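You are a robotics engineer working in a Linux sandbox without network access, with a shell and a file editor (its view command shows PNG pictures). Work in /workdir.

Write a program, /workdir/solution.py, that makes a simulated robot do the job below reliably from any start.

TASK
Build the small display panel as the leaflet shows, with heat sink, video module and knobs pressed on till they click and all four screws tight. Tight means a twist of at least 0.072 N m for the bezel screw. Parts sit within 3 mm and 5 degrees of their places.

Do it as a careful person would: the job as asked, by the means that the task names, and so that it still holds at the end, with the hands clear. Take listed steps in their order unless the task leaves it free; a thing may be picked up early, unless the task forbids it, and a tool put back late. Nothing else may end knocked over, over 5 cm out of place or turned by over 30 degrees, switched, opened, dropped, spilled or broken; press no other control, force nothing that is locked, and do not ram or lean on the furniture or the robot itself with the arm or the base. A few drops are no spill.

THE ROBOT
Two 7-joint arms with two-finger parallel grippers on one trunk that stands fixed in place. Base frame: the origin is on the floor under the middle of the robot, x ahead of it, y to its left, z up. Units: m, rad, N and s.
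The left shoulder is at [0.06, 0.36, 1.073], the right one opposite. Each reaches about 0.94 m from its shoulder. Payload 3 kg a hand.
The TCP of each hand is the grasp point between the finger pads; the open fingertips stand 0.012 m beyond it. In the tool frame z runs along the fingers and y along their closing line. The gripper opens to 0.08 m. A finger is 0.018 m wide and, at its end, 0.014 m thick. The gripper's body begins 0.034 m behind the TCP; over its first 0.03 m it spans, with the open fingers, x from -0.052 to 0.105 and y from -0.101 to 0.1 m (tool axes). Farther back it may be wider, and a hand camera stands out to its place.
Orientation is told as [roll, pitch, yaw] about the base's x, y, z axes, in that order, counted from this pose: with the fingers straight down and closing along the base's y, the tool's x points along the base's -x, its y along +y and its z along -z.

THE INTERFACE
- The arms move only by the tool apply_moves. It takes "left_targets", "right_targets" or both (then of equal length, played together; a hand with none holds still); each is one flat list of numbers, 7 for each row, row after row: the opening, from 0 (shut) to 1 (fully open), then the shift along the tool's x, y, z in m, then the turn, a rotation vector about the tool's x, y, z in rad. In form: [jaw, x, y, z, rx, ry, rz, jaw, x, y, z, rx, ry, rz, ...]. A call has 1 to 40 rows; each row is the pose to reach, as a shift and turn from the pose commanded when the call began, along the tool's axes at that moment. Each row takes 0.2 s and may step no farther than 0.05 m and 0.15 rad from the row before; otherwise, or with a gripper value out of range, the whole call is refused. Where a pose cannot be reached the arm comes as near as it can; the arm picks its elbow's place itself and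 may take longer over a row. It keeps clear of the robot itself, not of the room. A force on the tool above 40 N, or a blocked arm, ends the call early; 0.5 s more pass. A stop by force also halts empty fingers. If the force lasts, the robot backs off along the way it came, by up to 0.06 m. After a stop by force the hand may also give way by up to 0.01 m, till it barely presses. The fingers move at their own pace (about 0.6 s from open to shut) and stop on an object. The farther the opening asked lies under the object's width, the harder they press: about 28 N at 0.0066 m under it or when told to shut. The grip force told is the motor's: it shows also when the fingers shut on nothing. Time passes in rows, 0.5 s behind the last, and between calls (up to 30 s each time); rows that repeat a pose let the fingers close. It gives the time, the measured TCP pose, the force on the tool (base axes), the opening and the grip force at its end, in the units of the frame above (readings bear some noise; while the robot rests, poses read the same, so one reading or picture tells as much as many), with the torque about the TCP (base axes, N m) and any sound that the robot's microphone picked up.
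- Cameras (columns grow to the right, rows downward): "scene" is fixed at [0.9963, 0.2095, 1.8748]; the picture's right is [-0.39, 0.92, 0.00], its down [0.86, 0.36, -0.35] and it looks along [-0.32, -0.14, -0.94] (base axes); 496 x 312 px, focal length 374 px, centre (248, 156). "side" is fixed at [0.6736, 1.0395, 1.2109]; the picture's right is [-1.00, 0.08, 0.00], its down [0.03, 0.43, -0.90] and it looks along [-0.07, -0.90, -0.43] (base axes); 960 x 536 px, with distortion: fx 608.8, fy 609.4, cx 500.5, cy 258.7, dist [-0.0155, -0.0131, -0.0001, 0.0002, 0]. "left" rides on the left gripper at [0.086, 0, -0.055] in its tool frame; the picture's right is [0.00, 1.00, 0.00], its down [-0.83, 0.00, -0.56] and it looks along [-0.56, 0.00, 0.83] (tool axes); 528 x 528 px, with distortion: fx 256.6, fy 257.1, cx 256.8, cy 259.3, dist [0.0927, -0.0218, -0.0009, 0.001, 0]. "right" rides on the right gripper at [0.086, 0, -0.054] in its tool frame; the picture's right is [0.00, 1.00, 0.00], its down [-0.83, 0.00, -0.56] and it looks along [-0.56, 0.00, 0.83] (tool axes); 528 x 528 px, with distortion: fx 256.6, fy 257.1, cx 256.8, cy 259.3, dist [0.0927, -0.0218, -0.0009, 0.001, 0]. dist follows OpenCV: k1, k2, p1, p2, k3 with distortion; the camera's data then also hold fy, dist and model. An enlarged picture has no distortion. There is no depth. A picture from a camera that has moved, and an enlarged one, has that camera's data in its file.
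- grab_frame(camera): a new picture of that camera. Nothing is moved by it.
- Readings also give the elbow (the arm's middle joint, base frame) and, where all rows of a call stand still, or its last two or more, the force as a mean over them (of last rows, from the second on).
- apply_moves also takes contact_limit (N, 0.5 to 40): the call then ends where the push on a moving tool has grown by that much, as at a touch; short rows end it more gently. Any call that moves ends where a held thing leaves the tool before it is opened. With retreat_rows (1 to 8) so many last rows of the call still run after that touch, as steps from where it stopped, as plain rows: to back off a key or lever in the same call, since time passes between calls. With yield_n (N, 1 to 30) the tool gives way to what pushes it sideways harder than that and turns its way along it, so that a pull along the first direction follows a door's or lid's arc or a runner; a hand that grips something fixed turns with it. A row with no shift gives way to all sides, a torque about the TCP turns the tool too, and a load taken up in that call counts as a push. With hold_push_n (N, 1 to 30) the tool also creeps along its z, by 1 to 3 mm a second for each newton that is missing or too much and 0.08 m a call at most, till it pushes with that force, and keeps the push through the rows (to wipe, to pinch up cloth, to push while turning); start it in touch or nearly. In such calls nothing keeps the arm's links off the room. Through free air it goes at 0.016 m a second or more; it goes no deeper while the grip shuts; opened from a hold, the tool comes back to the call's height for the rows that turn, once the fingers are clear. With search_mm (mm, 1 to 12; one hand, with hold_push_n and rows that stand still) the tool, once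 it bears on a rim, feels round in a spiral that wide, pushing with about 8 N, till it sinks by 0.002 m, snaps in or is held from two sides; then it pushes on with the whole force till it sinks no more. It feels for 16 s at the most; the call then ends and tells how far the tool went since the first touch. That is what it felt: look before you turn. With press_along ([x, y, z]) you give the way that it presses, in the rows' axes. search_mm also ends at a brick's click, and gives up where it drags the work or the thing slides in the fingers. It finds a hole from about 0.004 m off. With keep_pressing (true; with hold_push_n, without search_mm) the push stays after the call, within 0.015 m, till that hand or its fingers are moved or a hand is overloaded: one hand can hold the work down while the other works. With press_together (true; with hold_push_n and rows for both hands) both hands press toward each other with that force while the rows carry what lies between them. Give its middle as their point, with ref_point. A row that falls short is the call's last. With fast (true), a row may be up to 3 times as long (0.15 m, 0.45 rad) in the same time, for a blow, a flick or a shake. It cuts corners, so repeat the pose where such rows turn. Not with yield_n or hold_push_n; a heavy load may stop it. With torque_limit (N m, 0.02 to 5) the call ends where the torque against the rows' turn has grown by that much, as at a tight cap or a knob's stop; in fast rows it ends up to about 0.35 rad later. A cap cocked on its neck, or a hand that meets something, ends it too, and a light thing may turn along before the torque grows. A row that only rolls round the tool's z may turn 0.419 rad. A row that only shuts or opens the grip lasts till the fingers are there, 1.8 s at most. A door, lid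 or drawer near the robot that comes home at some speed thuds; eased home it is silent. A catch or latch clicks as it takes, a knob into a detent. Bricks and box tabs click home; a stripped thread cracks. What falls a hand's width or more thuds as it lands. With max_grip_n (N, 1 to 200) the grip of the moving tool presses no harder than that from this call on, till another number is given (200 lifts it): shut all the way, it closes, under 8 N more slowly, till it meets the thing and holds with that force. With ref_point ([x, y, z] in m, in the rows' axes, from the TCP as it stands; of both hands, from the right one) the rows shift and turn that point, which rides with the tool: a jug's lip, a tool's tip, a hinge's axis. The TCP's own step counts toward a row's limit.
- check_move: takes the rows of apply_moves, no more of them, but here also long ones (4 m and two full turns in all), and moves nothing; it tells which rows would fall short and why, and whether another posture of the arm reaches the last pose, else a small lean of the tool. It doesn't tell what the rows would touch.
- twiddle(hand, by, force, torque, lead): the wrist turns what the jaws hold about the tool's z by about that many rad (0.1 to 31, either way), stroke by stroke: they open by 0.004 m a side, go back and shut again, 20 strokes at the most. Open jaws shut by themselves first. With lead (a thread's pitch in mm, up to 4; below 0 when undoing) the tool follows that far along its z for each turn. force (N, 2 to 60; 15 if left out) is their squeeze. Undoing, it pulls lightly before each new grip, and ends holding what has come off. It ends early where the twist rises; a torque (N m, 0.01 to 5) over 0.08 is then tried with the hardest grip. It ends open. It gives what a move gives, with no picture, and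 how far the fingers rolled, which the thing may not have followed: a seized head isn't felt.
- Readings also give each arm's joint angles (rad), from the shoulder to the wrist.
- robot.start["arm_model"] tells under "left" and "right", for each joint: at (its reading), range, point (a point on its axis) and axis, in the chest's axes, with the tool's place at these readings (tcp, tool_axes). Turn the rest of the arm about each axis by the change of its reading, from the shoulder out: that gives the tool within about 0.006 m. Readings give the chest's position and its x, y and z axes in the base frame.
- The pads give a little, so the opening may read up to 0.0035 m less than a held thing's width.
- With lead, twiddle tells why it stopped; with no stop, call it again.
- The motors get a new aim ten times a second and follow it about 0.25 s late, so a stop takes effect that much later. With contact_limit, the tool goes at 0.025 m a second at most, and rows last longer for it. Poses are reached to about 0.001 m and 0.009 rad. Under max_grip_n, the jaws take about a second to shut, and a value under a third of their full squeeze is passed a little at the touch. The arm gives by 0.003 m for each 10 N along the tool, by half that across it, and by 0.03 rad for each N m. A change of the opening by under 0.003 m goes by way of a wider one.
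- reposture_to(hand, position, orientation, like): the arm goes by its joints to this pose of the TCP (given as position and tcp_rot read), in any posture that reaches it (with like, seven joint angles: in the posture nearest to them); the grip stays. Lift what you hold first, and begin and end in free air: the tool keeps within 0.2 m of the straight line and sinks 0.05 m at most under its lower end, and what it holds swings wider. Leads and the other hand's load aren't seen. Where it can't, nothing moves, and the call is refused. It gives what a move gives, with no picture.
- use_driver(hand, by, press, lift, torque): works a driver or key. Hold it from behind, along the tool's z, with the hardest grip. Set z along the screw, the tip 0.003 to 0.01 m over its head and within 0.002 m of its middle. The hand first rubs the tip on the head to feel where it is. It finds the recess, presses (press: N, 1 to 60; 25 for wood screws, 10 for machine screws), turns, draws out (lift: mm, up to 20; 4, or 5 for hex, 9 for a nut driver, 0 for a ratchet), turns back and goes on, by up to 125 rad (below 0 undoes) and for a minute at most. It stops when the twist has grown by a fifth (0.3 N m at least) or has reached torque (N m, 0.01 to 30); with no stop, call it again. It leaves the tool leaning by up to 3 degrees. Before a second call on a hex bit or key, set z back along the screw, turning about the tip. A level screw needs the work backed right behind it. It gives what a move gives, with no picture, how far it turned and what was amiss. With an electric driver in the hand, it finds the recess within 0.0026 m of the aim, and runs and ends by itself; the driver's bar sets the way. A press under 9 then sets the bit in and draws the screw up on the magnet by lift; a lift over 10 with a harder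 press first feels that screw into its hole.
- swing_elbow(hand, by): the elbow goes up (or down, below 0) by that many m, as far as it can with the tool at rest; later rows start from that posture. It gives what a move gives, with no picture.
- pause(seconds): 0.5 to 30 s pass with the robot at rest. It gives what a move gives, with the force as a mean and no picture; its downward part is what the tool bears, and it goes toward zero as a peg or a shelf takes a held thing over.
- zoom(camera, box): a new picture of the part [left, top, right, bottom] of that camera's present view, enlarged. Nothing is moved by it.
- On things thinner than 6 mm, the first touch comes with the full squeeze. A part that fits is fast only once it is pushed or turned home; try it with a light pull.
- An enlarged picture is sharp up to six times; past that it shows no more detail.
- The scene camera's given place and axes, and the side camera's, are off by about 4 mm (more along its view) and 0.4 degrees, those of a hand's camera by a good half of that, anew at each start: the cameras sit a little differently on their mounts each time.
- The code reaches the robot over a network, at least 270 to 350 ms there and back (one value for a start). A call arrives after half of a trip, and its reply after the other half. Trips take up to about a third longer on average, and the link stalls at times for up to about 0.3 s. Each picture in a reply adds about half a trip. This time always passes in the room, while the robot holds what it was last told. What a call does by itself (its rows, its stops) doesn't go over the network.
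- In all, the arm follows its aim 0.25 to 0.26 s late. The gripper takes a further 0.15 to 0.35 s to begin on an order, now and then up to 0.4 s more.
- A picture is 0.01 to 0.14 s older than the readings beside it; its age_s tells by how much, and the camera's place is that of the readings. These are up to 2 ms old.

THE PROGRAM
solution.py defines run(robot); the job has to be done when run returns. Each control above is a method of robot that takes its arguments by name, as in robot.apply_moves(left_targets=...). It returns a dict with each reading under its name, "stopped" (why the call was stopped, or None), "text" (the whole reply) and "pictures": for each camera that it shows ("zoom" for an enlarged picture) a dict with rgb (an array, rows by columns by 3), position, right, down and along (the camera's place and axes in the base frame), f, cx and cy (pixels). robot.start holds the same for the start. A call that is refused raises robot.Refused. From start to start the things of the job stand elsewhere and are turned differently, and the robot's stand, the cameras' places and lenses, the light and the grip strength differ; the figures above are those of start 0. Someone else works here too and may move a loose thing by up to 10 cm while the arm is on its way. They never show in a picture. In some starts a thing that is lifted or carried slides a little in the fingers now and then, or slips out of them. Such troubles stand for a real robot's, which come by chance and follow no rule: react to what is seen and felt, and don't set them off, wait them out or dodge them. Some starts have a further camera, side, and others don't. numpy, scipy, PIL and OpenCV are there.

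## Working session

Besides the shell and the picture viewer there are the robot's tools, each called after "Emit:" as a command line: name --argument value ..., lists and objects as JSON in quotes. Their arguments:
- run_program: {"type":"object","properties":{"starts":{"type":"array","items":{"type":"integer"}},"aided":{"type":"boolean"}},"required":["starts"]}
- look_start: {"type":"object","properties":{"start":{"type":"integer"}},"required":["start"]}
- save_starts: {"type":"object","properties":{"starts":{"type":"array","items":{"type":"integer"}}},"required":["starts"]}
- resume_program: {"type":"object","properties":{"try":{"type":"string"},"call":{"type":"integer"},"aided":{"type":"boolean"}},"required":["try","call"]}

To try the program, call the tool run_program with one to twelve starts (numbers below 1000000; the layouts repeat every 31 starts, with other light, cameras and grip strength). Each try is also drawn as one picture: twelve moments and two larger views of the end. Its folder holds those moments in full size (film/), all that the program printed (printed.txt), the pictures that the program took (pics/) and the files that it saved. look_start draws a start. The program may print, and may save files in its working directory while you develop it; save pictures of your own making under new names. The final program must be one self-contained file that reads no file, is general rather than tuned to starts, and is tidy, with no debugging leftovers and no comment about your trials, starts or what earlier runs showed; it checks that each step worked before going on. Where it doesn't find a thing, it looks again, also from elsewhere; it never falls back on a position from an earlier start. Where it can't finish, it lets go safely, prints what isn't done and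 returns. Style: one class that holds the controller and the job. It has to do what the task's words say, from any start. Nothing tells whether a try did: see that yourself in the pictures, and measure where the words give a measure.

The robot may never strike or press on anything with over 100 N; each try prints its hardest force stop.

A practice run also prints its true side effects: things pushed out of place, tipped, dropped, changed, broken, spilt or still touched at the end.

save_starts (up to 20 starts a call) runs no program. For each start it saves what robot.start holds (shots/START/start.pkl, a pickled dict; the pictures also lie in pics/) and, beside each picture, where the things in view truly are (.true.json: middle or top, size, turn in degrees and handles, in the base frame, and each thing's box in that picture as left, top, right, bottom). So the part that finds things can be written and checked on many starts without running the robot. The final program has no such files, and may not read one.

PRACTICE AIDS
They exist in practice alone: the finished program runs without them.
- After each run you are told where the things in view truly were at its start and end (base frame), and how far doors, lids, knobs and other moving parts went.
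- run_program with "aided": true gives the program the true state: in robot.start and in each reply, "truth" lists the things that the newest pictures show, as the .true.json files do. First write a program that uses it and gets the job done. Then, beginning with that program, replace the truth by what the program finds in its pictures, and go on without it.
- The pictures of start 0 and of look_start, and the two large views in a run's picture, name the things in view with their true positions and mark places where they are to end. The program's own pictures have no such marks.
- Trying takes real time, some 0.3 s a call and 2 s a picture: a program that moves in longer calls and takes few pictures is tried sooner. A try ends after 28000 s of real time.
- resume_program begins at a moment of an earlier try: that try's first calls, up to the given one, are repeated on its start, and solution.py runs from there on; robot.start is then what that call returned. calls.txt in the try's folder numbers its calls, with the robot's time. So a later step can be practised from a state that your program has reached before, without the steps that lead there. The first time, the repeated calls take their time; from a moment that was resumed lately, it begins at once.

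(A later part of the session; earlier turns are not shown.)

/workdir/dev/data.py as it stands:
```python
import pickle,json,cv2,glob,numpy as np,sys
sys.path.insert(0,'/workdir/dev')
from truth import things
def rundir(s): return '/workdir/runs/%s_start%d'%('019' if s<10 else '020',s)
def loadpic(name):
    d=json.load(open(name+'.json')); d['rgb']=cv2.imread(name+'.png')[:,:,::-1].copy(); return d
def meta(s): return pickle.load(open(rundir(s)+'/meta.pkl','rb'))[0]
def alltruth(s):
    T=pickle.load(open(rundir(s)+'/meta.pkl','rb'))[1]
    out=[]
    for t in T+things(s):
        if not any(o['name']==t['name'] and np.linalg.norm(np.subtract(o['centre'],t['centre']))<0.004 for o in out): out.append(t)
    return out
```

```bash
cd /workdir && sed -n 1,400p src/e_builder.py
```

```text
# ---------------------------------------------------------------- the controller and the job

SMALL = {"sink": 0.6, "video": 0.6, "speaker": 0.7, "knob": 0.65, "screw": 0.52}  # least quality of a fit
LARGE = {  # where each is looked for first, in the housing's frame, with the height of its middle
    "leaflet": (0, 300, 126), "holder": (300, 100, 21), "tray": (300, 0, -8.5), "screwdriver": (300, 0, -1),
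    "rest": (-300, 0, -12), "board": (-300, 0, 4), "display": (-300, 0, 3.6), "bezel": (-300, 0, 8),
}
LEANS = {  # how each may lie, from the likely to the unlikely
    **dict.fromkeys(SMALL, [(0, 15, 30), (90, 180), (45, 60, 75, 105, 120, 135, 150, 165)]),
    **dict.fromkeys(("board", "display", "bezel"), [(0,), (10, 22), (35,)]),
    "screw": [(0, 25, 83), (100, 180), (45, 65, 120, 150)], "driver": [(0,), (85, 95), (15, 70, 110)],
}
STATIONS = [(-330, -85), (-330, 60), (-50, 60), (-30, -85), (220, -85), (200, 60), (460, 60), (480, -85)]
AWKWARD = 14  # the effort of a plan from which on a better one is sought
CEILING = BENCH + 450
RELAXED = [-0.35, 0.1, 0.0, 2.1, 0.0, 0.95, -0.35]  # joint angles of a parked arm
TILE = [107, 5, 407, 305]
TORQUE = 0.15  # N m, twice what counts as tight
SCREW_HOME = 35.2  # height of a tight screw's tip in the housing


class PanelBuilder:
    """A step that goes wrong raises RuntimeError; it is then tried again from what the cameras show."""

    def __init__(self, robot):
        self.robot = robot
        self.reading = robot.start
        self.aim = {hand: self.tool(hand) for hand in HANDS}
        self.jaw = {hand: 80.0 for hand in HANDS}
        self.lens = {hand: robot.start["pictures"][hand] for hand in HANDS}
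        self.camera = {hand: inv(self.tool(hand)) @ make_view(self.lens[hand], hand, pose()).told for hand in HANDS}
        self.mount = {hand: pose() for hand in HANDS}
        self.things = []
        self.lost = {}
        self.surveys = 0
        self.panel = None
        self.driver_home = None

    # ------------------------------------------------------------ what is where

    def tool(self, hand):
        roll, pitch, yaw = np.degrees(self.reading[f"{hand}_tcp_rot"])
        return pose(*1000 * np.array(self.reading[f"{hand}_position"]), yaw, pitch, roll) @ DOWN

    def opening(self, hand):
        return 1000 * self.reading[f"{hand}_gripper_width"]

    def clicked(self):
        return "snap" in str(self.reading.get("heard"))

    def each(self, kind):
        return [thing for thing in self.things if thing.kind == kind]

    def load(self, hand):
        return next((thing for thing in self.things if thing.hand == hand), None)

    def lose(self, part, how):
        self.things = [thing for thing in self.things if thing is not part]
        self.lost[part.kind] = np.array(part.trail[-8:] + [middle(part)])
        raise RuntimeError(f"the {part.kind} {how}")

    def others(self, but):
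        return [thing for thing in self.things if thing is not but]

    def arm(self, hand):
        return arm_parts(hand, self.tool(hand), self.opening(hand))

    def scene(self, hand):
        """All that a hand has to keep clear of."""
        return [thing for thing in self.things if thing.hand != hand] + self.arm(other_hand(hand))

    def screens(self, hand, but):
        """All that may hide a thing from a hand's camera."""
        return self.others(but) + self.arm(hand)[:2] + self.arm(other_hand(hand))

    # ------------------------------------------------------------ moving

    def rows(self, hand, poses):
        values, before = [], np.zeros(3)
        for frame in poses:
            shift, turn = np.split(difference(pose(), inv(self.aim[hand]) @ frame), 2)
            before = min(turn, turn - 2 * np.pi * unit(turn), key=lambda same: norm(same - before))
            values += [min(self.jaw[hand] / 80, 1), *shift / 1000, *before]
        return {f"{hand}_targets": [float(value) for value in values]}

    def send(self, hand, poses, **options):
        """Runs the poses as rows, keeps track of the commanded pose, and tells why they stopped."""
        for first in range(0, len(poses), 40):
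            part, start = poses[first:first + 40], self.aim[hand]
            self.reading = self.robot.apply_moves(**self.rows(hand, part), **options)
            stopped, tool = self.reading["stopped"], self.tool(hand)
            way, error = difference(start, part[-1]), difference(part[-1], tool)
            if stopped or "hold_push_n" in options or norm(error[:3]) > 6:
                self.aim[hand] = tool
            elif norm(self.reading[f"{hand}_ft_force"]) > 5:
                self.aim[hand] = part[-1]
            else:
                self.aim[hand] = nudged(part[-1], error * min(0.8, 0.25 + norm(way[:3]) / 400))
            if load := self.load(hand):
                done = np.argmin([norm(frame[:3, 3] - tool[:3, 3]) for frame in part]) + 1
                load.trail += [carry(frame @ load.held, load.form.middle) for frame in part[:done]]
                load.pose = tool @ load.held
                load.fast |= self.clicked()
                if "left the tool" in (stopped or "") or self.opening(hand) < 3:
                    self.lose(load, "slipped out of the fingers")
            if stopped:
                return stopped
        return ""

    def move(self, hand, goal):
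        if self.send(hand, between(self.aim[hand], goal, 15, 5) + [goal] * 2):
            raise RuntimeError(f"the {hand} hand was stopped")

    def feel(self, hand, goal, force, step=2.0):
        """Moves slowly towards goal, and tells whether the hand met something."""
        return bool(self.send(hand, between(self.aim[hand], goal, step, 3) + [goal], contact_limit=force))

    def set_jaw(self, hand, opening):
        self.jaw[hand] = opening
        self.send(hand, [self.aim[hand]])

    def room(self, hand, tool, scene, limit):
        load = self.load(hand)
        movers = arm_parts(hand, tool, max(self.jaw[hand], self.opening(hand)))
        return clearance(movers + ([make_thing(load.kind, tool @ load.held)] if load else []), scene, limit)

    def climb(self, hand, course, scene):
        """How high a hand must be at each stance of a course, if it never goes down again."""
        level, levels = course[0, 2], []
        for values in course:
            while level < CEILING and self.room(hand, tool_pose(hand, np.r_[values[:2], level, values[3:]]), scene, 14) < 14:
                level += 8
            levels.append(level)
        return np.array(levels[1:] + [level])

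    def route(self, hand, goal):
        """A clear way to goal, or None. A load is kept low, so that it cannot fall far."""
        scene, load = self.scene(hand), self.load(hand)
        start, end = stance(hand, self.aim[hand]), stance(hand, goal)
        for pull in (0, 70, 160):
            half = (start + end) / 2
            half[:3] += pull * heading(bearing(SHOULDERS[hand] - half[:3]))
            course = np.vstack([start, glide([start, half, end], 0.5)])
            there, back = self.climb(hand, course, scene), self.climb(hand, course[::-1], scene)[::-1]
            low, top = np.minimum(there, back), max(there[-1], back[0])
            straight = np.maximum(low, np.linspace(there[0], back[-1], len(low)))
            for levels in (low, straight, top + 50) if load else (straight, low, top + 50):
                course[:, 2] = levels
                way = [tool_pose(hand, values) for values in glide([start, *course, end], 0.55 if load else 1)] + [goal]
                if (low.max() < CEILING and all(norm(wrist(hand, tool)) < 719 for tool in way)
                        and all(self.room(hand, tool, scene, 1) > 0 for tool in way) and self.reaches(hand, way)):
                    return way
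        return None

    def reaches(self, hand, way):
        sparse = way[::-(len(way) // 30 + 1)][::-1]
        return "fall short" not in self.robot.check_move(**self.rows(hand, sparse))["text"]

    def follow(self, hand, way):
        if way is None:
            raise RuntimeError(f"the {hand} hand has no clear way")
        stopped = any(self.send(hand, leg) for leg in np.array_split(way, len(way) // 20 + 1))
        if stopped or offset(self.tool(hand), way[-1]) > 6:
            raise RuntimeError(f"the {hand} hand did not arrive")

    def travel(self, hand, goal):
        way = self.route(hand, goal)
        if way is None and self.wound_up(hand):
            self.park(hand)
            way = self.route(hand, goal)
        self.follow(hand, way)

    def wound_up(self, hand):
        """Whether the shoulder joints have turned against each other, which takes away from their range."""
        return abs(self.reading[f"{hand}_joint angles"][2]) > 1

    def park(self, hand):
        goal = pose(600, 1.55 * SHOULDERS[hand][1], HIGH) @ DOWN
        if offset(self.aim[hand], goal) > 20:
            self.follow(hand, self.route(hand, goal))
        if self.wound_up(hand):
            position, orientation = (list(self.reading[f"{hand}_{name}"]) for name in ("position", "tcp_rot"))
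            self.reading = self.robot.reposture_to(hand=hand, position=position, orientation=orientation, like=RELAXED)
            self.aim[hand] = self.tool(hand)

    def make_ready(self, hand):
        self.park(other_hand(hand))
        if self.wound_up(hand):
            self.park(hand)

    def take_hand(self, place):
        """The hand nearer to a place; the other makes way."""
        hand = min(HANDS, key=lambda name: norm(place - SHOULDERS[name]) + norm(place - self.aim[name][:3, 3]) / 4)
        self.make_ready(hand)
        return hand

    # ------------------------------------------------------------ looking

    def picture(self, hand, box):
        reply = self.robot.zoom(camera=hand, box=[int(value) for value in box])
        return make_view(reply["pictures"]["zoom"], hand, self.mount[hand])

    def zoom(self, hand, points, margin):
        """An enlarged picture of the points and of margin mm around them."""
        lens = self.lens[hand]
        full = min(lens["rgb"].shape[:2])
        local = carry(inv(self.tool(hand) @ self.camera[hand] @ self.mount[hand]), np.atleast_2d(points))
        flat = np.vstack([(local[:, :2] + by) / local[:, 2:].clip(1) for by in (-margin, margin)]).clip(-1.1, 1.1)
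        flat *= 1 + lens["dist"][0] * (flat ** 2).sum(1, keepdims=True)
        pixels = (flat * lens["f"] + [lens["cx"], lens["cy"]]).clip(0, full)
        size = int(max(np.ptp(pixels, axis=0).max(), full / 6))
        corner = np.rint((pixels.min(0) + pixels.max(0) - size) / 2).clip(0, full - size)
        return self.picture(hand, [*corner, *(corner + size)])

    def face(self, hand, place, radius, span, but=None, views=(), apart=28):
        """Brings a camera to where it sees the place, from another side than in the views, if it can."""
        scene = self.scene(hand)
        screens = [thing for thing in scene if thing is not but]
        now = stance(hand, self.aim[hand])

        def suits(tool):
            sight = carry(tool, EYE) - place
            return (all(angle(sight, view.pose[:3, 3] - place) > apart for view in views)
                    and in_sight(tool, place, radius, screens))

        def effort(cost, tool):
            return cost + strain(hand, tool) + norm((stance(hand, tool) - now) / [300, 300, 300, 90, 90, 120])

        if suits(self.aim[hand]) and 0.6 < norm(carry(self.aim[hand], EYE) - place) / span < 1.7:
            return True
        options = sorted(((effort(*option), option[1]) for option in viewpoints(place, span)), key=lambda pair: pair[0])
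        for cost, tool in options:
            if cost < np.inf and suits(tool) and self.room(hand, tool, scene, 25) > 24:
                if way := self.route(hand, tool):
                    self.follow(hand, way)
                    return True
        return False

    def close_up(self, hand, points, margin, but=None):
        """An enlarged picture, with the small parts that are known painted out."""
        view = self.zoom(hand, points, margin)
        mask = covered(view, [thing for thing in self.others(but) if thing.kind in SMALL and not self.buried(thing)])
        view.image = cv2.inpaint(view.image.astype(np.uint8), mask.astype(np.uint8), 2, cv2.INPAINT_TELEA).astype(np.float32)
        return view

    def buried(self, part):
        return part.fitted and part.kind not in ("screw", "knob")

    def views_of(self, hand, thing, margin):
        """Pictures of a thing from two sides, or from one where there is no other."""
        views, points = [], carry(thing.pose, thing.form.skin)
        top = np.r_[middle(thing)[:2], points[:, 2].max()]
        radius, span = min(0.7 * thing.form.radius, 15), min(140 + thing.form.radius, 230)
        while len(views) < 2 and any(self.face(hand, top, size, span, thing, views) for size in (radius, 0)):
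            views.append(self.close_up(hand, points, margin, thing))
        if not views:
            raise RuntimeError(f"the {hand} camera finds no view of the {thing.kind}")
        return views

    def look(self, hand, part):
        """Measures a part's pose. A part that is not there is given up as lost."""
        views, screens, fits = self.views_of(hand, part, 16), self.screens(hand, part), []
        for leans in LEANS[part.kind]:
            frames = [part.pose] + attitudes(part.form, middle(part), leans)
            fits.append(locate(part.form, views, frames, 14, (20, 20, 5), screens))
            if fits[-1].quality > 0.75:
                break
        found = max(fits, key=lambda each: each.evidence)
        if found.quality < 0.5:
            self.lose(part, "is not where it was")
        part.pose, part.trail = found.pose, []

    def find_housing(self):
        """Finds the housing, and calibrates both cameras on it from above all that stands on the bench."""
        form = SHAPES["housing"]
        for place in ([720, 60, BENCH + 44], [720, -150, BENCH + 44], [720, 270, BENCH + 44]):
            hand = self.take_hand(place)
            self.travel(hand, pose(place[0] - 20, place[1], HIGH + 40) @ DOWN)
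            frames = [frame @ pose(yaw=180) for frame in attitudes(form, np.array(place), [0])]
            found = sweep(form, [self.picture(hand, [40, 0, 480, 440])], frames, 170)
            if found.quality > 0.6:
                break
        else:
            raise RuntimeError("the housing is not to be seen")
        housing, unknown, matches = make_thing("housing", found.pose), make_thing("unknown", found.pose), []
        self.things = [unknown]
        for hand, end in zip(HANDS, (-30, 30)):
            self.park(other_hand(hand))
            views = []
            while len(views) < 4 and self.face(hand, carry(housing.pose, [end, 0, 39]), 0, 330, unknown, views, 33):
                views.append(self.zoom(hand, carry(housing.pose, form.skin), 8))
                screens = self.screens(hand, unknown)
                found = locate(form, views[-1:], [housing.pose], 12, (20, 3, 0.5), screens)
                if found.quality > 0.6:
                    matches.append(match_edges(form, found.pose, views[-1], 0.8, screens))
            if sum(match.view.hand == hand for match in matches) < 2:
                raise RuntimeError(f"the {hand} camera shows the housing too badly")
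        frame, self.mount = calibrate(housing.pose, matches)
        self.panel = housing.pose = pose(*frame[:3, 3], bearing(frame[:3, 0]))
        self.things = [housing, make_thing("nest", self.panel)]
        return True

    def tile(self, place):
        """A picture of the bench from high over a place."""
        hand = self.take_hand(place)
        out = (place - SHOULDERS[hand])[:2]
        self.travel(hand, pose(*SHOULDERS[hand][:2] + unit(out) * min(norm(out), 765), HIGH) @ DOWN)
        return self.picture(hand, TILE)

    def missing(self, kinds):
        return [kind for kind in kinds if len(self.each(kind)) < (len(RECIPES[kind].seats) if kind in RECIPES else 1)]

    def find_large(self, kind, tiles, centre):
        form = SHAPES[kind]
        frames = attitudes(form, centre, [87 if kind == "screwdriver" else 0])
        if kind == "leaflet":
            frames = [frame for frame in frames if frame[:3, 1] @ self.panel[:3, 1] > 0.7]
        near = sorted(tiles, key=lambda tile: abs((tile.pose[:3, 3] - centre) @ self.panel[:3, 0]))[:4]
        found = sweep(form, near, frames, 200)
        if found.quality > (0.65 if kind in RECIPES else 0.5) and found.evidence > 1:
            self.things.append(make_thing(kind, found.pose))
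            if kind == "holder":
                self.things.append(make_thing("driver", shifted(found.pose, 6 * Z)))
            if kind == "bezel" and not self.each("stand"):
                self.things.append(make_thing("stand", found.pose))

    def find_small(self, tiles):
        """Looks closely at each speck in the tiles, till no small part is missing."""
        spots = [(score, place, tile) for tile in tiles for score, place in specks(tile, self.things)]
        spots = sorted(spots, key=lambda spot: (spot[0] < 0.22, spot[1][1] if spot[0] >= 0.22 else -spot[0]))
        empty = []
        for _, place, tile in spots:
            if not self.missing(SMALL) or len(empty) > 12:
                break
            known = [(onto_level(tile, middle(part), place[2]), part.form.radius + 3)
                     for part in self.things if part.kind in SMALL]
            if all(norm(place - centre) > radius for centre, radius in known + empty) and not self.identify(place):
                empty.append((place, 12))

    def identify(self, place):
        hand = self.take_hand(place)
        if not self.face(hand, place + 8 * Z, 6, 210):
            return False
        view = self.close_up(hand, place, 45)
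        for kind in self.missing(SMALL):
            form = SHAPES[kind]
            frames = attitudes(form, place, [0, 80] if kind == "screw" else [0, 15, 30])
            found = locate(form, [view], frames, form.radius + 2, (20, 4, 5), self.things)
            part = make_thing(kind, found.pose)
            new = all(norm(middle(part) - middle(twin)) > 9 for twin in self.things if twin.kind in SMALL)
            if new and found.quality > SMALL[kind] and found.evidence > 1:
                self.things.append(part)
                return True
        return False

    def survey(self):
        """Looks over the whole bench, each time from other places, for all that has not been found."""
        shift = min(self.surveys, 1) * heading(137 * self.surveys) * [110, 45, 0]
        self.surveys += 1
        tiles = [self.tile(carry(self.panel, [x, y, 0] + shift)) for x, y in STATIONS]
        for side in (1, 0, -1):
            for kind in self.missing(LARGE):
                self.find_large(kind, tiles, carry(self.panel, np.multiply(LARGE[kind], [side, 1, 1])))
        if self.missing(("leaflet", "holder")):
            raise RuntimeError("the tall things on the bench are not all to be seen")
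        self.find_small(tiles)
        return True

    def hunt(self, kind, trail):
        """Looks for a thing that has fallen or was moved, ever farther from where it has been."""
        form, windows = SHAPES[kind], []
        grid = [np.r_[np.median(trail, 0)[:2] + by, BENCH + 10] for by in product(range(-280, 281, 70), repeat=2)]
        offs = [norm((trail - place)[:, :2], axis=1) for place in grid]
        for off, place in sorted(zip(offs, grid), key=lambda pair: pair[0].min() + pair[0].mean()):
            if off.min() > 150:
                continue
            near_panel = distance(self.each("housing")[0], place[None], 50)[0] < 50
            hand = self.take_hand(place)
            if self.face(hand, place + 60 * near_panel * Z + 8 * Z, 0, 190 + form.radius):
                centres = [place + rise * Z for rise in (0, 18, 36, 54)[:4 if near_panel else 1]]
                windows.append((self.close_up(hand, centres, 45 + form.radius), centres, self.screens(hand, None)))
                if self.recognise(kind, windows[-1:], LEANS[kind][0] + LEANS[kind][1], 0.75):
                    return
        self.recognise(kind, windows, sum(LEANS[kind], ()), 0.5)

    def recognise(self, kind, windows, leans, quality):
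        form = SHAPES[kind]
        fits = [locate(form, [view], attitudes(form, centre, leans), 42, (20, 6, 5), screens)
                for view, centres, screens in windows for centre in centres]
        fits = [found for found in fits if found.quality > quality and found.evidence > 1.5]
        if fits:
            self.things.append(make_thing(kind, max(fits, key=lambda found: found.evidence).pose))
        return bool(fits)

    def fetch(self, kind, rank=lambda thing: 0):
        """The loose thing of a kind that ranks first, newly measured."""
        if kind in self.lost:
            self.hunt(kind, self.lost.pop(kind))
```

```bash
cd /workdir && sed -n 401,900p src/e_builder.py
```

```text
        if all(thing.fitted for thing in self.each(kind)):
            self.survey()
        loose = [thing for thing in self.each(kind) if not thing.fitted]
        if not loose:
            raise RuntimeError(f"no loose {kind} is to be seen")
        part = min(loose, key=rank)
        hand = self.take_hand(middle(part))
        self.look(hand, part)
        if distance(self.each("housing")[0], middle(part)[None], 20)[0] < 20:
            covered_up = any(bezel.fitted or bezel is part for bezel in self.each("bezel"))
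            self.gauge(hand, "bezel" if covered_up else "housing")
        return part

    def gauge(self, hand, kind):
        """Measures how the panel has shifted in its nest, by the housing or by a part fitted to it."""
        base = self.each(kind)[0]
        seat = RECIPES[kind].seats[0] if kind in RECIPES else pose()
        view = self.zoom(hand, carry(self.panel @ seat, base.form.skin), 5)
        guesses = [self.panel @ seat @ pose(x, y) for x, y in ((0, 0), *product((-1.5, 1.5), repeat=2))]
        found = best_fit(base.form, guesses, [view], (2, 0.3, 0.05), self.screens(hand, base), 2)
        if found.quality < 0.6 or found.evidence < 2.5:
            return
        frame = found.pose @ inv(seat)
        panel = pose(*frame[:2, 3], self.panel[2, 3], bearing(frame[:3, 0]))
        for thing in self.things:
            if thing.fitted or thing.kind == "housing":
                thing.pose = panel @ inv(self.panel) @ thing.pose
        self.panel = panel

    # ------------------------------------------------------------ handling

    def plan(self, part, *errands, grips=None):
        """The best hand and grip to bring a part to one place of each errand, or None."""
        scene, best, bound = self.others(part), None, np.inf
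        for grip, hand in product(grips or RECIPES[part.kind].grips, HANDS):
            base = grip.cost + norm(middle(part) - SHOULDERS[hand]) / 200
            cost, start = best_place(hand, alike(part, part.pose, base), grip.frame, grip.gape, self.things, bound)
            for places in errands:
                if cost < bound:
                    cost += best_place(hand, places, grip.frame, grip.width + 3, scene, bound - cost)[0]
            if cost < bound:
                bound, best = cost, Record(hand=hand, grip=grip, start=start, effort=cost - 4 * len(errands))
        return best

    def plan_hard(self, part, *errands):
        """The same, but where the usual grips won't do, with others that suit just the way in which the part lies."""
        if (plan := self.plan(part, *errands)) and plan.effort < AWKWARD:
            return plan
        near = [thing for thing in self.things if distance(thing, middle(part)[None], 250)[0] < 250]
        steps, quarters = RECIPES[part.kind], range(0, 360, 360 // (part.form.fold or 4))
        grips = [contrive(hand, part, flank, turn, near) for hand, flank, turn in product(HANDS, steps.faces, quarters)]
        return self.plan(part, *errands, grips=grips + steps.grips)

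    def spare_places(self, part):
        """Ways to set a part down for a new grip, at the freest spots in front of the housing."""
        scene, level = self.others(part), BENCH - self.panel[2, 3]
        spots = carry(self.panel, [[x, -160, level] for x in range(-300, 301, 25)])
        rooms = np.min([distance(thing, spots + 5 * Z, 60 + part.form.radius) for thing in scene], 0)
        merits = rooms - norm(spots - middle(part), axis=1) / 30
        return [(cost + (merits.max() - merits[i]) / 10, frame)
                for i in np.argsort(-merits)[:3] for cost, frame in rests(part, spots[i])
                if part.kind in SMALL or clearance([make_thing(part.kind, shifted(frame, 3 * Z))], scene, 3) > 2]

    def pick(self, part, plan):
        if plan is None:
            raise RuntimeError(f"no hand can grip the {part.kind}")
        hand, grip, form = plan.hand, plan.grip, part.form
        closing = (plan.start @ grip.frame)[:3, 1]
        up = unit(Z - closing[2] * closing)
        self.make_ready(hand)
        self.jaw[hand] = grip.gape
        self.travel(hand, shifted(plan.start @ grip.frame, 45 * up))
        screens = self.screens(hand, part)
        view = self.zoom(hand, carry(part.pose, form.edges[:, :3]), 6)
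        guesses = [part.pose] + search(form, [view], [part.pose], 3, 1)
        found = best_fit(form, guesses, [view], (2, 0.1, 0.3), screens)
        if found.quality < 0.4 and len(seen_edges(form, part.pose, view, screens)) > 40:
            raise RuntimeError(f"the {part.kind} has moved")
        start = shifted(plan.start, (carry(found.pose, form.middle) - middle(part)) * [1, 1, 0])
        if self.feel(hand, start @ grip.frame, 4, 4) and difference(start @ grip.frame, self.tool(hand))[2] > 2:
            raise RuntimeError(f"the fingers met something at the {part.kind}")
        self.close_on(part, hand, grip, start)
        self.move(hand, shifted(self.aim[hand], (84 if part.kind == "driver" else 18) * up))

    def close_on(self, part, hand, grip, start):
        self.set_jaw(hand, 0)
        if not -4.5 < self.opening(hand) - grip.width < 2.5:
            raise RuntimeError(f"the fingers missed the {part.kind}")
        held = inv(grip.frame)  # the pads centre the part and turn it flat against them
        part.held = nudged(held, difference(held, inv(self.tool(hand)) @ start) * [1, 0, 1, 0, 1, 0])
        part.hand, part.fast = hand, False

    def has_slid(self, part):
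        """Looks whether a part has slid in the fingers, and takes that into account."""
        tool, screens = self.tool(part.hand), self.screens(part.hand, part)
        views = [self.zoom(part.hand, carry(part.pose, part.form.edges[:, :3]), 10)]
        found = fit(part.form, part.pose, views, (2, 2, 5), screens)
        if found.quality < 0.75:
            slides = product((0, -3, 3), (0, -3, 3), (0, -7, 7))
            guesses = [tool @ pose(x, 0, z, pitch=pitch) @ part.held for x, z, pitch in slides]
            found = best_fit(part.form, guesses, views, (2, 2, 5), screens, max(1.5, 2 * part.form.grain))
        shift = norm(difference(part.pose, found.pose)[:3] * [1, 1, 0.6])
        if found.quality < 0.55 or shift < 1.4 and angle(part.pose[:3, 2], found.pose[:3, 2]) < 2 + 30 / part.form.radius:
            return False
        part.pose, part.held = found.pose, inv(tool) @ found.pose
        return True

    def hover(self, part, places, height):
        """Carries a part over the best of the places, which it returns."""
        for _ in range(3):
            jaw, scene = self.opening(part.hand) + 4, self.others(part)
            place = best_place(part.hand, places, inv(part.held), jaw, scene, leeway=1.5)[1]
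            if place is None:
                raise RuntimeError(f"the {part.kind} is held badly")
            self.travel(part.hand, shifted(place @ inv(part.held), height * Z))
            if not self.has_slid(part):
                break
        return place

    def press(self, hand, force, axis=Z, rows=None, **options):
        along = [float(value) for value in -axis @ self.aim[hand][:3, :3]]
        return self.send(hand, rows or [self.aim[hand]] * 8, hold_push_n=force, press_along=along, **options)

    def put(self, part, places, steps=recipe([], entry=0)):
        """Lowers the held part onto its place, feels for the way in where it sticks, and lets go."""
        hand = part.hand
        seat = inv(self.panel) @ self.hover(part, places, steps.entry + 14)
        if steps.base:
            self.gauge(hand, steps.base)
        goal = self.panel @ seat @ inv(part.held)
        self.move(hand, shifted(goal, (steps.entry + 2) * Z))
        self.feel(hand, shifted(goal, -(2 if steps.push else 4) * Z), 3, 1.2)
        if steps.push:
            self.press(hand, steps.push)
        if steps.entry and not part.fast and difference(goal, self.tool(hand))[2] > 2:
            self.press(hand, max(steps.push, 8), search_mm=3)
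        self.release(hand)

    def release(self, hand):
        if load := self.load(hand):
            load.hand = None
        self.set_jaw(hand, self.jaw[hand] or self.opening(hand) + 5)
        self.move(hand, shifted(self.aim[hand], 35 * Z))

    # ------------------------------------------------------------ fitting parts

    def seated(self, part, seat):
        places = [frame for _, frame in alike(part, seat)]
        error = min((difference(frame, part.pose) for frame in places), key=lambda step: abs(step[5]))
        proud = 3 if RECIPES[part.kind].push or part.kind == "screw" else 1.8
        return (norm(error[:2]) < 3 and error[2] < proud and tilt(part.pose) < 1 + 60 / part.form.radius
                and (abs(np.degrees(error[5])) < 4 or not part.form.fold))

    def press_home(self, part):
        """Presses a seated part with the shut fingertips, harder where it has not clicked yet."""
        plan = self.plan(part)
        if plan is None:
            return
        tool = plan.start @ plan.grip.frame
        self.make_ready(plan.hand)
        self.set_jaw(plan.hand, 0)
        self.travel(plan.hand, shifted(tool, 22 * Z))
        self.feel(plan.hand, tool, 3)
        self.press(plan.hand, RECIPES[part.kind].push * (0.7 if part.fast else 2))
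        part.fast |= self.clicked()
        self.move(plan.hand, shifted(self.aim[plan.hand], 35 * Z))

    def set_aside(self, part):
        """Moves a part to a free spot, turning it upright or towards that."""
        places = self.spare_places(part)
        self.pick(part, self.plan_hard(part, places))
        self.put(part, places)

    def free_cramped(self):
        """Moves out those screws and knobs that no hand could get at once the bezel is on."""
        present, parts = self.things, self.each("screw") + self.each("knob")
        self.things = present + [make_thing(kind, self.panel @ seat)
                                 for kind in ("display", "bezel", "screw") for seat in RECIPES[kind].seats]
        cramped = [part for part in parts if not (plan := self.plan_hard(part)) or plan.effort > AWKWARD]
        self.things = present
        for part in cramped:
            self.set_aside(self.fetch(part.kind, lambda thing: thing is not part))
        return True

    def install(self, kind):
        """Brings a part to a free seat, by way of the bench where it needs a new grip, or finds it seated."""
        steps = RECIPES[kind]
        seats = [self.panel @ seat for seat in steps.seats]
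        seats = [seat for seat in seats if all(offset(twin.pose, seat) > 9 for twin in self.each(kind) if twin.fitted)]
        part = self.fetch(kind, lambda thing: min(offset(thing.pose, seat) for seat in seats) * (9 + tilt(thing.pose)))
        if any(self.seated(part, seat) or part.fast and offset(part.pose, seat) < 5 for seat in seats):
            if steps.push:
                self.press_home(part)
            part.fitted = part.fast or not steps.push
            return part.fitted
        places = [place for seat, drop in product(seats, (0, 2, 4) if kind == "screw" else [0])
                  for place in alike(part, shifted(seat, drop * Z), 2 * drop + 4 * (seat[0, 3] < self.panel[0, 3] - 20))]
        if plan := (self.plan if steps.push else self.plan_hard)(part, places):
            self.pick(part, plan)
            self.put(part, places, steps)
        else:
            self.set_aside(part)
        return False

    # ------------------------------------------------------------ driving screws

    def take_driver(self):
        if held := [driver for driver in self.each("driver") if driver.hand]:
            return held[0]
        driver = self.fetch("driver")
        plan = self.plan(driver, *(bit_places(screw) for screw in self.each("screw") if not screw.fast))
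        if plan and tilt(driver.pose) < 10:
            self.driver_home = pose(*plan.start[:3, 3], bearing(plan.start[:3, 0]))
        self.pick(driver, plan)
        return driver

    def sight(self, driver, screw):
        """Looks at bit and screw with the free hand, and tells where the driver's tip has to go."""
        helper = other_hand(driver.hand)
        views = self.views_of(helper, screw, 32)
        screens = [thing for thing in self.screens(helper, screw) if thing is not driver]
        head = locate(screw.form, views, [screw.pose], 4, (5, 5, 3), screens)
        bit = fit(SHAPES["bit"], driver.pose, views, (1, 0.1, 0.1), screens, 2.2)
        if min(head.quality, bit.quality) < 0.45:
            raise RuntimeError("the bit is not to be seen over the screw")
        screw.pose = head.pose
        return carry(screw.pose, screw.form.high * Z) + difference(bit.pose, driver.pose)[:3]

    def set_bit(self, driver, recess):
        """Lowers the bit till it touches, and again where it has landed off the middle."""
        hand, axis = driver.hand, driver.pose[:3, 2]
        goal = shifted(self.tool(hand), recess - driver.pose[:3, 3])
        for _ in range(5):
            self.move(hand, shifted(goal, 3 * axis))
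            touched = self.feel(hand, shifted(goal, -6 * axis), 2.5, 1)
            miss = np.cross(axis, np.cross(recess - driver.pose[:3, 3], axis))
            if touched and norm(miss) < 0.7:
                return
            goal = shifted(goal, 0.7 * miss)
        raise RuntimeError("the bit does not land in the screw")

    def tighten(self, seat):
        """The driver runs while it is pushed; the wrist's slight turn sets the axis whose twist is watched."""
        screw = min(self.each("screw"), key=lambda thing: offset(self.panel @ seat, thing.pose))
        driver = self.take_driver()
        hand, helper = driver.hand, other_hand(driver.hand)
        self.park(helper)
        self.hover(driver, bit_places(screw), 9)
        self.set_bit(driver, self.sight(driver, screw))
        axis = driver.pose[:3, 2]
        rows = [nudged(self.aim[hand], np.r_[0, 0, 0, -0.001 * row * axis]) for row in range(1, 41)]
        twisted = "torque grew" in self.press(hand, 12, axis, rows, torque_limit=TORQUE)
        self.move(hand, shifted(self.aim[hand], 16 * axis))
        view, home = self.zoom(helper, middle(screw), 18), self.panel[2, 3] + SCREW_HOME
        guesses = [pose(*screw.pose[:2, 3], home + rise) for rise in np.arange(-1, 5, 0.7)]
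        found = best_fit(screw.form, guesses, [view], (0.3, 1, 1), self.screens(helper, screw), 1.2)
        screw.pose, screw.fast = found.pose, twisted and found.pose[2, 3] < home + 1.7
        return screw.fast

    def stow_driver(self):
        driver = self.each("driver")[0] if any(self.load(hand) for hand in HANDS) else self.fetch("driver")
        if not driver.hand and offset(driver.pose, self.driver_home) < 10 and tilt(driver.pose) < 8:
            return True
        driver = self.take_driver()
        self.park(other_hand(driver.hand))
        self.put(driver, [(abs(twist), self.driver_home @ pose(yaw=twist)) for twist in (0, -7, 7)], RECIPES["driver"])
        return False

    # ------------------------------------------------------------ the job

    def recover(self):
        """After a setback, sets a held part down and draws the hands back. The driver stays in its hand."""
        for hand in HANDS:
            load = self.load(hand)
            if self.room(hand, self.aim[hand], self.scene(hand), 10) < 10:
                self.move(hand, shifted(self.aim[hand], 30 * Z)) if load else self.release(hand)
            if load and load.kind != "driver":
                self.put(load, self.spare_places(load))

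    def persist(self, step, *arguments, tries=8):
        """Repeats a step till it finds its work done, and tells whether it did."""
        shaken = False
        for _ in range(tries):
            try:
                if shaken:
                    self.recover()
                shaken = False
                if step(*arguments):
                    return True
            except (RuntimeError, self.robot.Refused) as setback:
                print(f"Setback: {setback}")
                shaken = True
        return False

    def clear_hands(self):
        self.recover()
        for hand in sorted(HANDS, key=lambda name: not self.load(name)):
            if self.load(hand):
                self.stow_driver()
            self.park(hand)
        return True

    def build(self):
        jobs = [("find the housing", self.find_housing), ("find the parts", self.survey),
                ("free the cramped parts", self.free_cramped)]
        for kind, steps in RECIPES.items():
            jobs += [(f"fit {kind} {i + 1}", self.install, kind) for i in range(len(steps.seats))]
            if kind == "screw":
                jobs += [(f"tighten screw {i}", self.tighten, seat) for i, seat in enumerate(steps.seats, 1)]
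                jobs += [("put the driver back", self.stow_driver)]
        while jobs and self.persist(*jobs[0][1:]):
            jobs.pop(0)
        undone = [job[0] for job in jobs] + ["clear the hands"] * (not self.persist(self.clear_hands, tries=3))
        print("Not done: " + ", ".join(undone) if undone else "The panel is built.")


def run(robot):
    PanelBuilder(robot).build()
```

```bash
cd /workdir && cat dev/harness.py dev/hooks.py dev/mk.py dev/lib.py dev/lg; ls runs | tail -30; ls runs/033_start5 | head -20
```

```text
# ================= dev harness
import time as _t, pickle as _pk, base64 as _b64, zlib as _zl, traceback as _tb
np.set_printoptions(precision=1, suppress=True, linewidth=200)
_S = Record(n=0, pic=0, truth=None, b=None, depth=0, views=[])
_NAME={'bezel screw':'screw','control knob':'knob','round speaker':'speaker','heat sink':'sink','video module':'video','main board':'board','display module':'display','panel bezel':'bezel','panel housing':'housing','electric cross screwdriver':'driver'}
def _p(f): return '(%.1f %.1f %.1f y%.1f t%.1f)' % (*f[:3, 3], bearing(f[:3, 0]), tilt(f))
def _d(d): return '[%.2f %.2f %.2f|%.1f %.1f %.1f]' % (*d[:3], *np.degrees(d[3:]))
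_F=open('log.txt','w'); _print=print
def _log(*a): _print('%4d %4d' % (_S.n, _S.b.reading['time_s'] if _S.b else 0), *a, flush=True, file=_F)
def print(*a): _log('PRINT',*a); _print(_S.n,*a)
import re as _re
def _short(t): return _re.sub(r'stopped in row (\d+) \(\w+ hand\):', r'r\1', (t or '').split('; the commanded')[0]).replace('the force on the tool changed by as much as was asked','touch').replace('the torque grew by the amount asked','torque').replace('it sank and bears again, or is held from two sides','sank')[:150]
class _Robot:
    def __init__(s, r): s.r = r; s.start = r.start; s.Refused = r.Refused
    def __getattr__(s, name):
        def call(**kw):
            r = getattr(s.r, name)(**kw); _S.n += 1
            if name == 'reposture_to': _log('   .reposture', kw['hand'], np.array(_S.b.reading[kw['hand'] + '_joint angles']))
            if name == 'zoom':
                _S.pic += 1; _S.truth = r.get('truth')
            if name == 'check_move' and 'fall short' in r['text']: _log('   .chk', r['text'][:40], r['text'][r['text'].find('('):][:130])
            if name == 'apply_moves':
                h = 'left' if 'left_targets' in kw else 'right'; o = {k: v for k, v in kw.items() if k in ('contact_limit', 'hold_push_n', 'search_mm', 'torque_limit')}
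                if o or r['stopped'] or r.get('heard') or 'out of reach' in r['text'] or norm(r[h+'_ft_force'])>6:
                    _log('   .mv', h, *o.values(), 'z %.1f' % (r[h + '_position'][2] * 1e3), 'F', np.array(r[h + '_ft_force']), 'w %.1f' % (r[h + '_gripper_width'] * 1e3), r.get('heard') or '', _short(r['stopped']), 'OUT' * ('out of reach' in r['text']))
            return r
        return call
def _truth(part):
    c = [t for t in _S.truth or [] if _NAME.get(t['name']) == part.kind]
    if not c: return ''
    t = min(c, key=lambda t: norm(np.array(t['centre']) * 1e3 - middle(part)))
    return 'T-err %s tilt %s foot %d' % (middle(part) - np.array(t['centre']) * 1e3, t['tilt'], t['foot_top_z'][0]*1e3)
def _wrap(name, after):
    f = getattr(PanelBuilder, name)
    def g(self, *a, **k):
        t0 = _t.process_time()
        try: r = f(self, *a, **k)
        except RuntimeError as e: _log('!!', name, e); raise
        t0 = _t.process_time() - t0; _log(name, after(self, r, *a), 'cpu %.0f' % t0 if t0 > 5 else ''); return r
    setattr(PanelBuilder, name, g)
def _spy(name):
    f = globals()[name]
    def g(form, *a, **k):
        _S.depth += 1
        try: r = f(form, *a, **k)
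        finally: _S.depth -= 1
        if not _S.depth:
            _S.last = r; kind = [k for k, v in SHAPES.items() if v is form][0]; views = a[1] if 'fit' in name else a[0]
            scr = next((x for x in a[3:] if isinstance(x, list)), ())
            if name != 'sweep' and (r.quality > 0.45 or a[-2] != (20, 4, 5)):
                for i, v in enumerate(views):
                    im = ((v.image[:, :, ::-1] / 255) ** 0.75 * 255).astype(np.uint8)
                    for p in project(v, carry(r.pose, seen_edges(form, r.pose, v, scr)[:, :3])):
                        if np.abs(p).max() < 5000: cv2.circle(im, tuple(int(round(x * 8)) for x in p), 10, (0, 0, 255), -1, cv2.LINE_AA, 3)
                    cv2.imwrite('v%04d_%s_%d_q%02d.jpg' % (_S.n, kind, i, r.quality * 100), im)
        return r
    globals()[name] = g
for _n in ('fit', 'best_fit', 'locate', 'sweep'): _spy(_n)
_q = lambda: 'q%.2f e%.1f' % (_S.last.quality, _S.last.evidence)
def _save(b):
    d = {k: v for k, v in b.__dict__.items() if k not in ('robot', 'reading')}
    d['lens'] = {h: dict(l, rgb=np.zeros(l['rgb'].shape, np.uint8)) for h, l in d['lens'].items()}
    d['things'] = [Record(**dict(vars(t), form=None)) for t in b.things]
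    open('state%d.txt' % _S.n, 'w').write(_b64.b64encode(_zl.compress(_pk.dumps(d))).decode()); return 'saved %d' % _S.n
#HOOKS
def run(robot):
    r = _Robot(robot); t0 = _t.time()
    if _STATE:
        b = PanelBuilder.__new__(PanelBuilder); b.__dict__.update(_pk.loads(_zl.decompress(_b64.b64decode(_STATE)))); b.robot = r; _S.n = _CALL
        b.reading = r.pause(seconds=0.5)
        for t in b.things: t.form = SHAPES[t.kind]; vars(t).setdefault('fast', False); vars(t).setdefault('trail', [])
        for k, v in dict(lost={}, surveys=1, driver_home=None).items(): vars(b).setdefault(k, v)
    else: b = PanelBuilder(r)
    _S.b = b
    try: _main(b)
    except Exception: print(_tb.format_exc()[-900:])
    print('END pictures', _S.pic, 'real', int(_t.time() - t0), 'cpu', int(_t.process_time()))
_wrap('find_housing', lambda s, r: (_p(s.panel), *[_d(difference(pose(), s.mount[h]) * [1, 1, 1, 17.45, 17.45, 17.45]) for h in HANDS], _save(s)))
_wrap('find_large', lambda s, r, k, *a: (k, _q(), _p(_S.last.pose)))
_wrap('identify', lambda s, r, p: '%s %s %s' % (s.things[-1].kind, _q(), _p(s.things[-1].pose)) if r else 'nothing at %s' % p)
_wrap('survey', lambda s, r, *a: (s.missing([*SMALL, *LARGE]), _save(s)))
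_wrap('hunt', lambda s, r, k, p: '%s %s -> %s %s' % (k, p, s.things[-1].kind, _p(s.things[-1].pose)))
_wrap('look', lambda s, r, h, p: '%s %s %s rel %s %s' % (p.kind, h, _q(), _p(inv(s.panel) @ p.pose), _truth(p)))
_wrap('gauge', lambda s, r, h, k: '%s %s %s %s' % (k, h, _q(), _p(s.panel)))
_wrap('plan', lambda s, r, p, *t: r and '%s %s w%d cost %.1f grip %.0f pick %s' % (p.kind, r.hand, r.grip.width, r.effort, 180 - tilt(r.grip.frame), stance(r.hand, r.start @ r.grip.frame)[3:]))
_wrap('close_on', lambda s, r, p, h, g, st: 'w %.1f hover %s off %s' % (s.opening(h), _q(), _d(difference(inv(g.frame), inv(s.tool(h)) @ st))))
def _pre(name):
    f = getattr(PanelBuilder, name)
    def g(self, p): _S.before = p.pose; return f(self, p)
    setattr(PanelBuilder, name, g)
_pre('has_slid')
_wrap('has_slid', lambda s, r, p: '%s %s %s %s %s at %s' % (p.kind, r, _q(), _d(difference(inv(s.tool(p.hand)) @ _S.before, inv(s.tool(p.hand)) @ _S.last.pose)), _truth(p), stance(p.hand, s.tool(p.hand))[3:].round()))
_wrap('press_home', lambda s, r, p: p.fast)
_wrap('install', lambda s, r, k, *a: (k, '=========' if r else '', _save(s)))
_wrap('sight', lambda s, r, d, sc: '%s %s lean %.0f screw %s %s' % (_q(), _d(difference(d.pose, _S.last.pose)), tilt(d.pose), _p(inv(s.panel) @ sc.pose), _truth(sc)))
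_wrap('set_bit', lambda s, r, d, rc: rc - d.pose[:3, 3])
_wrap('tighten', lambda s, r, seat: (bool(r), _q(), _p(inv(s.panel) @ _S.last.pose), _truth(make_thing('screw', _S.last.pose)), '=========', _save(s)))
_wrap('stow_driver', lambda s, r: (r, _save(s)))
_wrap('recover', lambda s, r: _save(s))
def _main(b):
    if b.panel is not None:
        old = b.persist; done = {k: sum(t.fitted for t in b.each(k)) for k in RECIPES}
        def persist(step, *a, **k):
            if step == b.find_housing or step == b.survey and b.surveys or step == b.free_cramped and done['board']: return True
            if step == b.install and done[a[0]]: done[a[0]] -= 1; return True
            if step == b.tighten and [t for t in b.each('screw') if t.fast and offset(b.panel @ a[0], t.pose) < 12]: return True
            return old(step, *a, **k)
        b.persist = persist
    b.build()
"""mk.py [final | RUNDIR CALL] [-m 'code of main']"""
import sys,glob
a=sys.argv[1:]; main=None
if '-m' in a: i=a.index('-m'); main=a[i+1]; a=a[:i]
s=''.join(open(f).read() for f in sorted(glob.glob('/workdir/src/*.py')))
if a!=['final']:
    h=open('/workdir/dev/hooks.py').read()
    if main: h+='def _main(b):\n'+''.join('    '+l+'\n' for l in main.split('\n'))
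    h+='_STATE=%r; _CALL=%s\n'%((open(glob.glob('/workdir/runs/%s*/state%s.txt'%(a[0],a[1]))[0]).read(),a[1]) if a else (None,0))
    s+=open('/workdir/dev/harness.py').read().replace('#HOOKS\n',h)
compile(s,'s','exec'); open('/workdir/solution.py','w').write(s)
import glob,sys,os
os.environ['OMP_NUM_THREADS']='1'; os.environ['OPENBLAS_NUM_THREADS']='1'
sys.path.insert(0,'/workdir/dev')
exec(compile(''.join(open(f).read() for f in sorted(glob.glob('/workdir/src/*.py'))),'all','exec'))
from data import *
np.set_printoptions(precision=2,suppress=True,linewidth=200)
NAME={'bezel screw':'screw','control knob':'knob','round speaker':'speaker','heat sink':'sink','video module':'video','main board':'board','display module':'display','panel bezel':'bezel','panel housing':'housing','electric cross screwdriver':'driver'}
def draw(view,form,frame,scale=1,screens=(),im=None,col=(0,0,255),text=None):
    if im is None: im=cv2.resize(((view.image[:,:,::-1]/255)**0.75*255).astype(np.uint8),None,fx=scale,fy=scale)
    for p in project(view,carry(frame,seen_edges(form,frame,view,screens)[:,:3])):
        if np.abs(p).max()<5000: cv2.circle(im,tuple(int(round((a+.5)*scale*8-4)) for a in p),10,col,-1,cv2.LINE_AA,3)
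    if text: cv2.putText(im,text,(3,14),0,0.45,(0,255,255),1)
    return im
def sheet(ims,cols,size,out='/workdir/pics/m.png'):
    ims=[cv2.resize(i,(size,size),interpolation=cv2.INTER_AREA) for i in ims]; ims+=[ims[0]*0]*(-len(ims)%cols)
    cv2.imwrite(out,np.vstack([np.hstack(ims[i:i+cols]) for i in range(0,len(ims),cols)]))
def zooms(kind,starts=range(20)):
    for s in starts:
        for n,i,h,f,P,t in meta(s):
            if NAME.get(n,n)==kind:
                v=make_view(loadpic(rundir(s)+'/'+f),h,np.eye(4))
                if t is None or in_picture(v,project(v,np.array(t['centre'])*1e3)): yield s,f,v,t

def tune(build,x0,cases,slack=(20,2,0.3),rounds=4,reach=None,grain_reach=1.0):
    """cases: list of [views, pose]; Gauss-Newton on the model's parameters with poses refitted"""
    x=np.array(x0,float)
    for it in range(rounds):
        F=build(x); A=np.eye(len(x))*1.0; b=np.zeros(len(x)); qs=[]
        D=[]
        for k in range(len(x)):
            G=build(x+1e-4*np.eye(len(x))[k])
            if len(G.edges)!=len(F.edges): G=build(x-1e-4*np.eye(len(x))[k]); D.append(-(G.edges[:,:3]-F.edges[:,:3])/1e-4)
            else: D.append((G.edges[:,:3]-F.edges[:,:3])/1e-4)
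        idx={tuple(p):i for i,p in enumerate(F.edges[:,:3])}
        for c in cases:
            r=fit(F,c[1],c[0],slack,reach=reach); qs.append(r.quality)
            J=[];E=[];W=[]
            for v in c[0]:
                m=match_edges(F,r.pose,v,grain_reach*(1 if it<2 else 0.5))
                if m is None: continue
                e=misses(m,r.pose); ii=[idx[tuple(p)] for p in m.points]; P=m.points; cols=[]
                for d in D:
                    m.points=P+0.01*d[ii]; cols.append((misses(m,r.pose)-e)/0.01)
                m.points=P
                for k in range(6): cols.append((misses(m,nudged(r.pose,np.eye(6)[k]*1e-4))-e)/1e-4)
                J.append(np.array(cols).T);E.append(e);W.append(0.3*m.weight/(1+(2*e/m.span)**2))
            if not J: continue
            J=np.vstack(J);E=np.concatenate(E);W=np.concatenate(W); n=len(x)
            N=J.T*W@J; g=-J.T*W@E
            S=np.diag(1/np.r_[slack[0],slack[0],slack[1],np.radians([slack[2],slack[2],20])]**2); N[n:,n:]+=S; g[n:]+=S@difference(r.pose,c[1])
            K=N[:n,n:]@inv(N[n:,n:]); A+=N[:n,:n]-K@N[n:,:n]; b+=g[:n]-K@g[n:]
        print('  q',np.percentile(qs,[5,50]).round(3),x.round(2))
        x=x+np.linalg.solve(A,b)
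    return x

def cviews(s,names=('survey',)):
    Q,M=pickle.load(open('/workdir/dev/cal.pkl','rb'))[s]
    return Q,[make_view(loadpic(rundir(s)+'/'+f),h,M[h]) for n,i,h,f,_,_ in meta(s) if NAME.get(n,n) in names]
def tpose(s,name):
    t=[t for t in alltruth(s) if NAME.get(t['name'],t['name'])==name][0]
    return pose(t['centre'][0]*1e3,t['centre'][1]*1e3,t['foot_top_z'][0]*1e3,t['yaw'])
def ortho(v,frame,hx,hy,k,step=20):
    xs=np.arange(-hx*k,hx*k)/k; ys=np.arange(hy*k,-hy*k,-1)/k
    P=np.stack([*np.meshgrid(xs,ys),np.zeros((len(ys),len(xs)))],-1)
    im=cv2.remap(((v.image[:,:,::-1]/255)**0.75*255).astype(np.uint8),project(v,carry(frame,P)).astype(np.float32),None,cv2.INTER_CUBIC); o=im.copy()
    for x in range(-(hx//step)*step,hx,step): cv2.line(o,(int((x+hx)*k),0),(int((x+hx)*k),9999),(0,0,255),1); cv2.putText(im,str(x),(int((x+hx)*k)+1,10),0,0.35,(0,0,255))
    for y in range(-(hy//step)*step,hy,step): cv2.line(o,(0,int((hy-y)*k)),(9999,int((hy-y)*k)),(0,0,255),1); cv2.putText(im,str(y),(1,int((hy-y)*k)-1),0,0.35,(0,0,255))
    return cv2.addWeighted(im,0.75,o,0.25,0)

import base64,zlib
class Fake:
    def check_move(s,**k): return dict(text='ok')
def setpose(b,h,T,w=None):
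    b.aim[h]=T; r=Rotation.from_matrix((T@inv(DOWN))[:3,:3]).as_euler('xyz')
    b.reading.update({h+'_position':T[:3,3]/1e3,h+'_tcp_rot':r,h+'_gripper_width':(b.jaw[h] if w is None else w)/1e3})
def load_state(run,call):
    b=PanelBuilder.__new__(PanelBuilder); b.__dict__.update(pickle.loads(zlib.decompress(base64.b64decode(open('/workdir/runs/%s/state%s.txt'%(run,call)).read()))))
    for t in b.things: t.form=SHAPES[t.kind]
    b.reading={}; b.robot=Fake()
    for h in HANDS: setpose(b,h,b.aim[h])
    return b
#!/bin/bash
# lg RUN FROM TO
awk -v a=$2 -v b=$3 '$1+0>=a && $1+0<=b && $1 ~ /^[0-9]+$/' /workdir/runs/$1/log.txt | grep -v -E 'PRINT|recover saved|!! (look|sight|set_bit)' | cut -c1-${4:-140}
020_start15
020_start16
020_start17
020_start18
020_start19
021_start0
022_start0
023_start0
023_start2
023_start9
024_start2
025_start2
026_start2
027_start2
028_start2
029_start2
030_start2
031_start1
031_start2
031_start3
031_start8
032_start3
033_start10
033_start11
033_start16
033_start4
033_start5
033_start6
033_start7
033_start9
calls.txt
film
film.png
log.txt
pics
printed.txt
solution.py
state107.txt
state114.txt
state138.txt
state151.txt
state179.txt
state192.txt
state208.txt
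state210.txt
state246.txt
state250.txt
state293.txt
state299.txt
state33.txt
```

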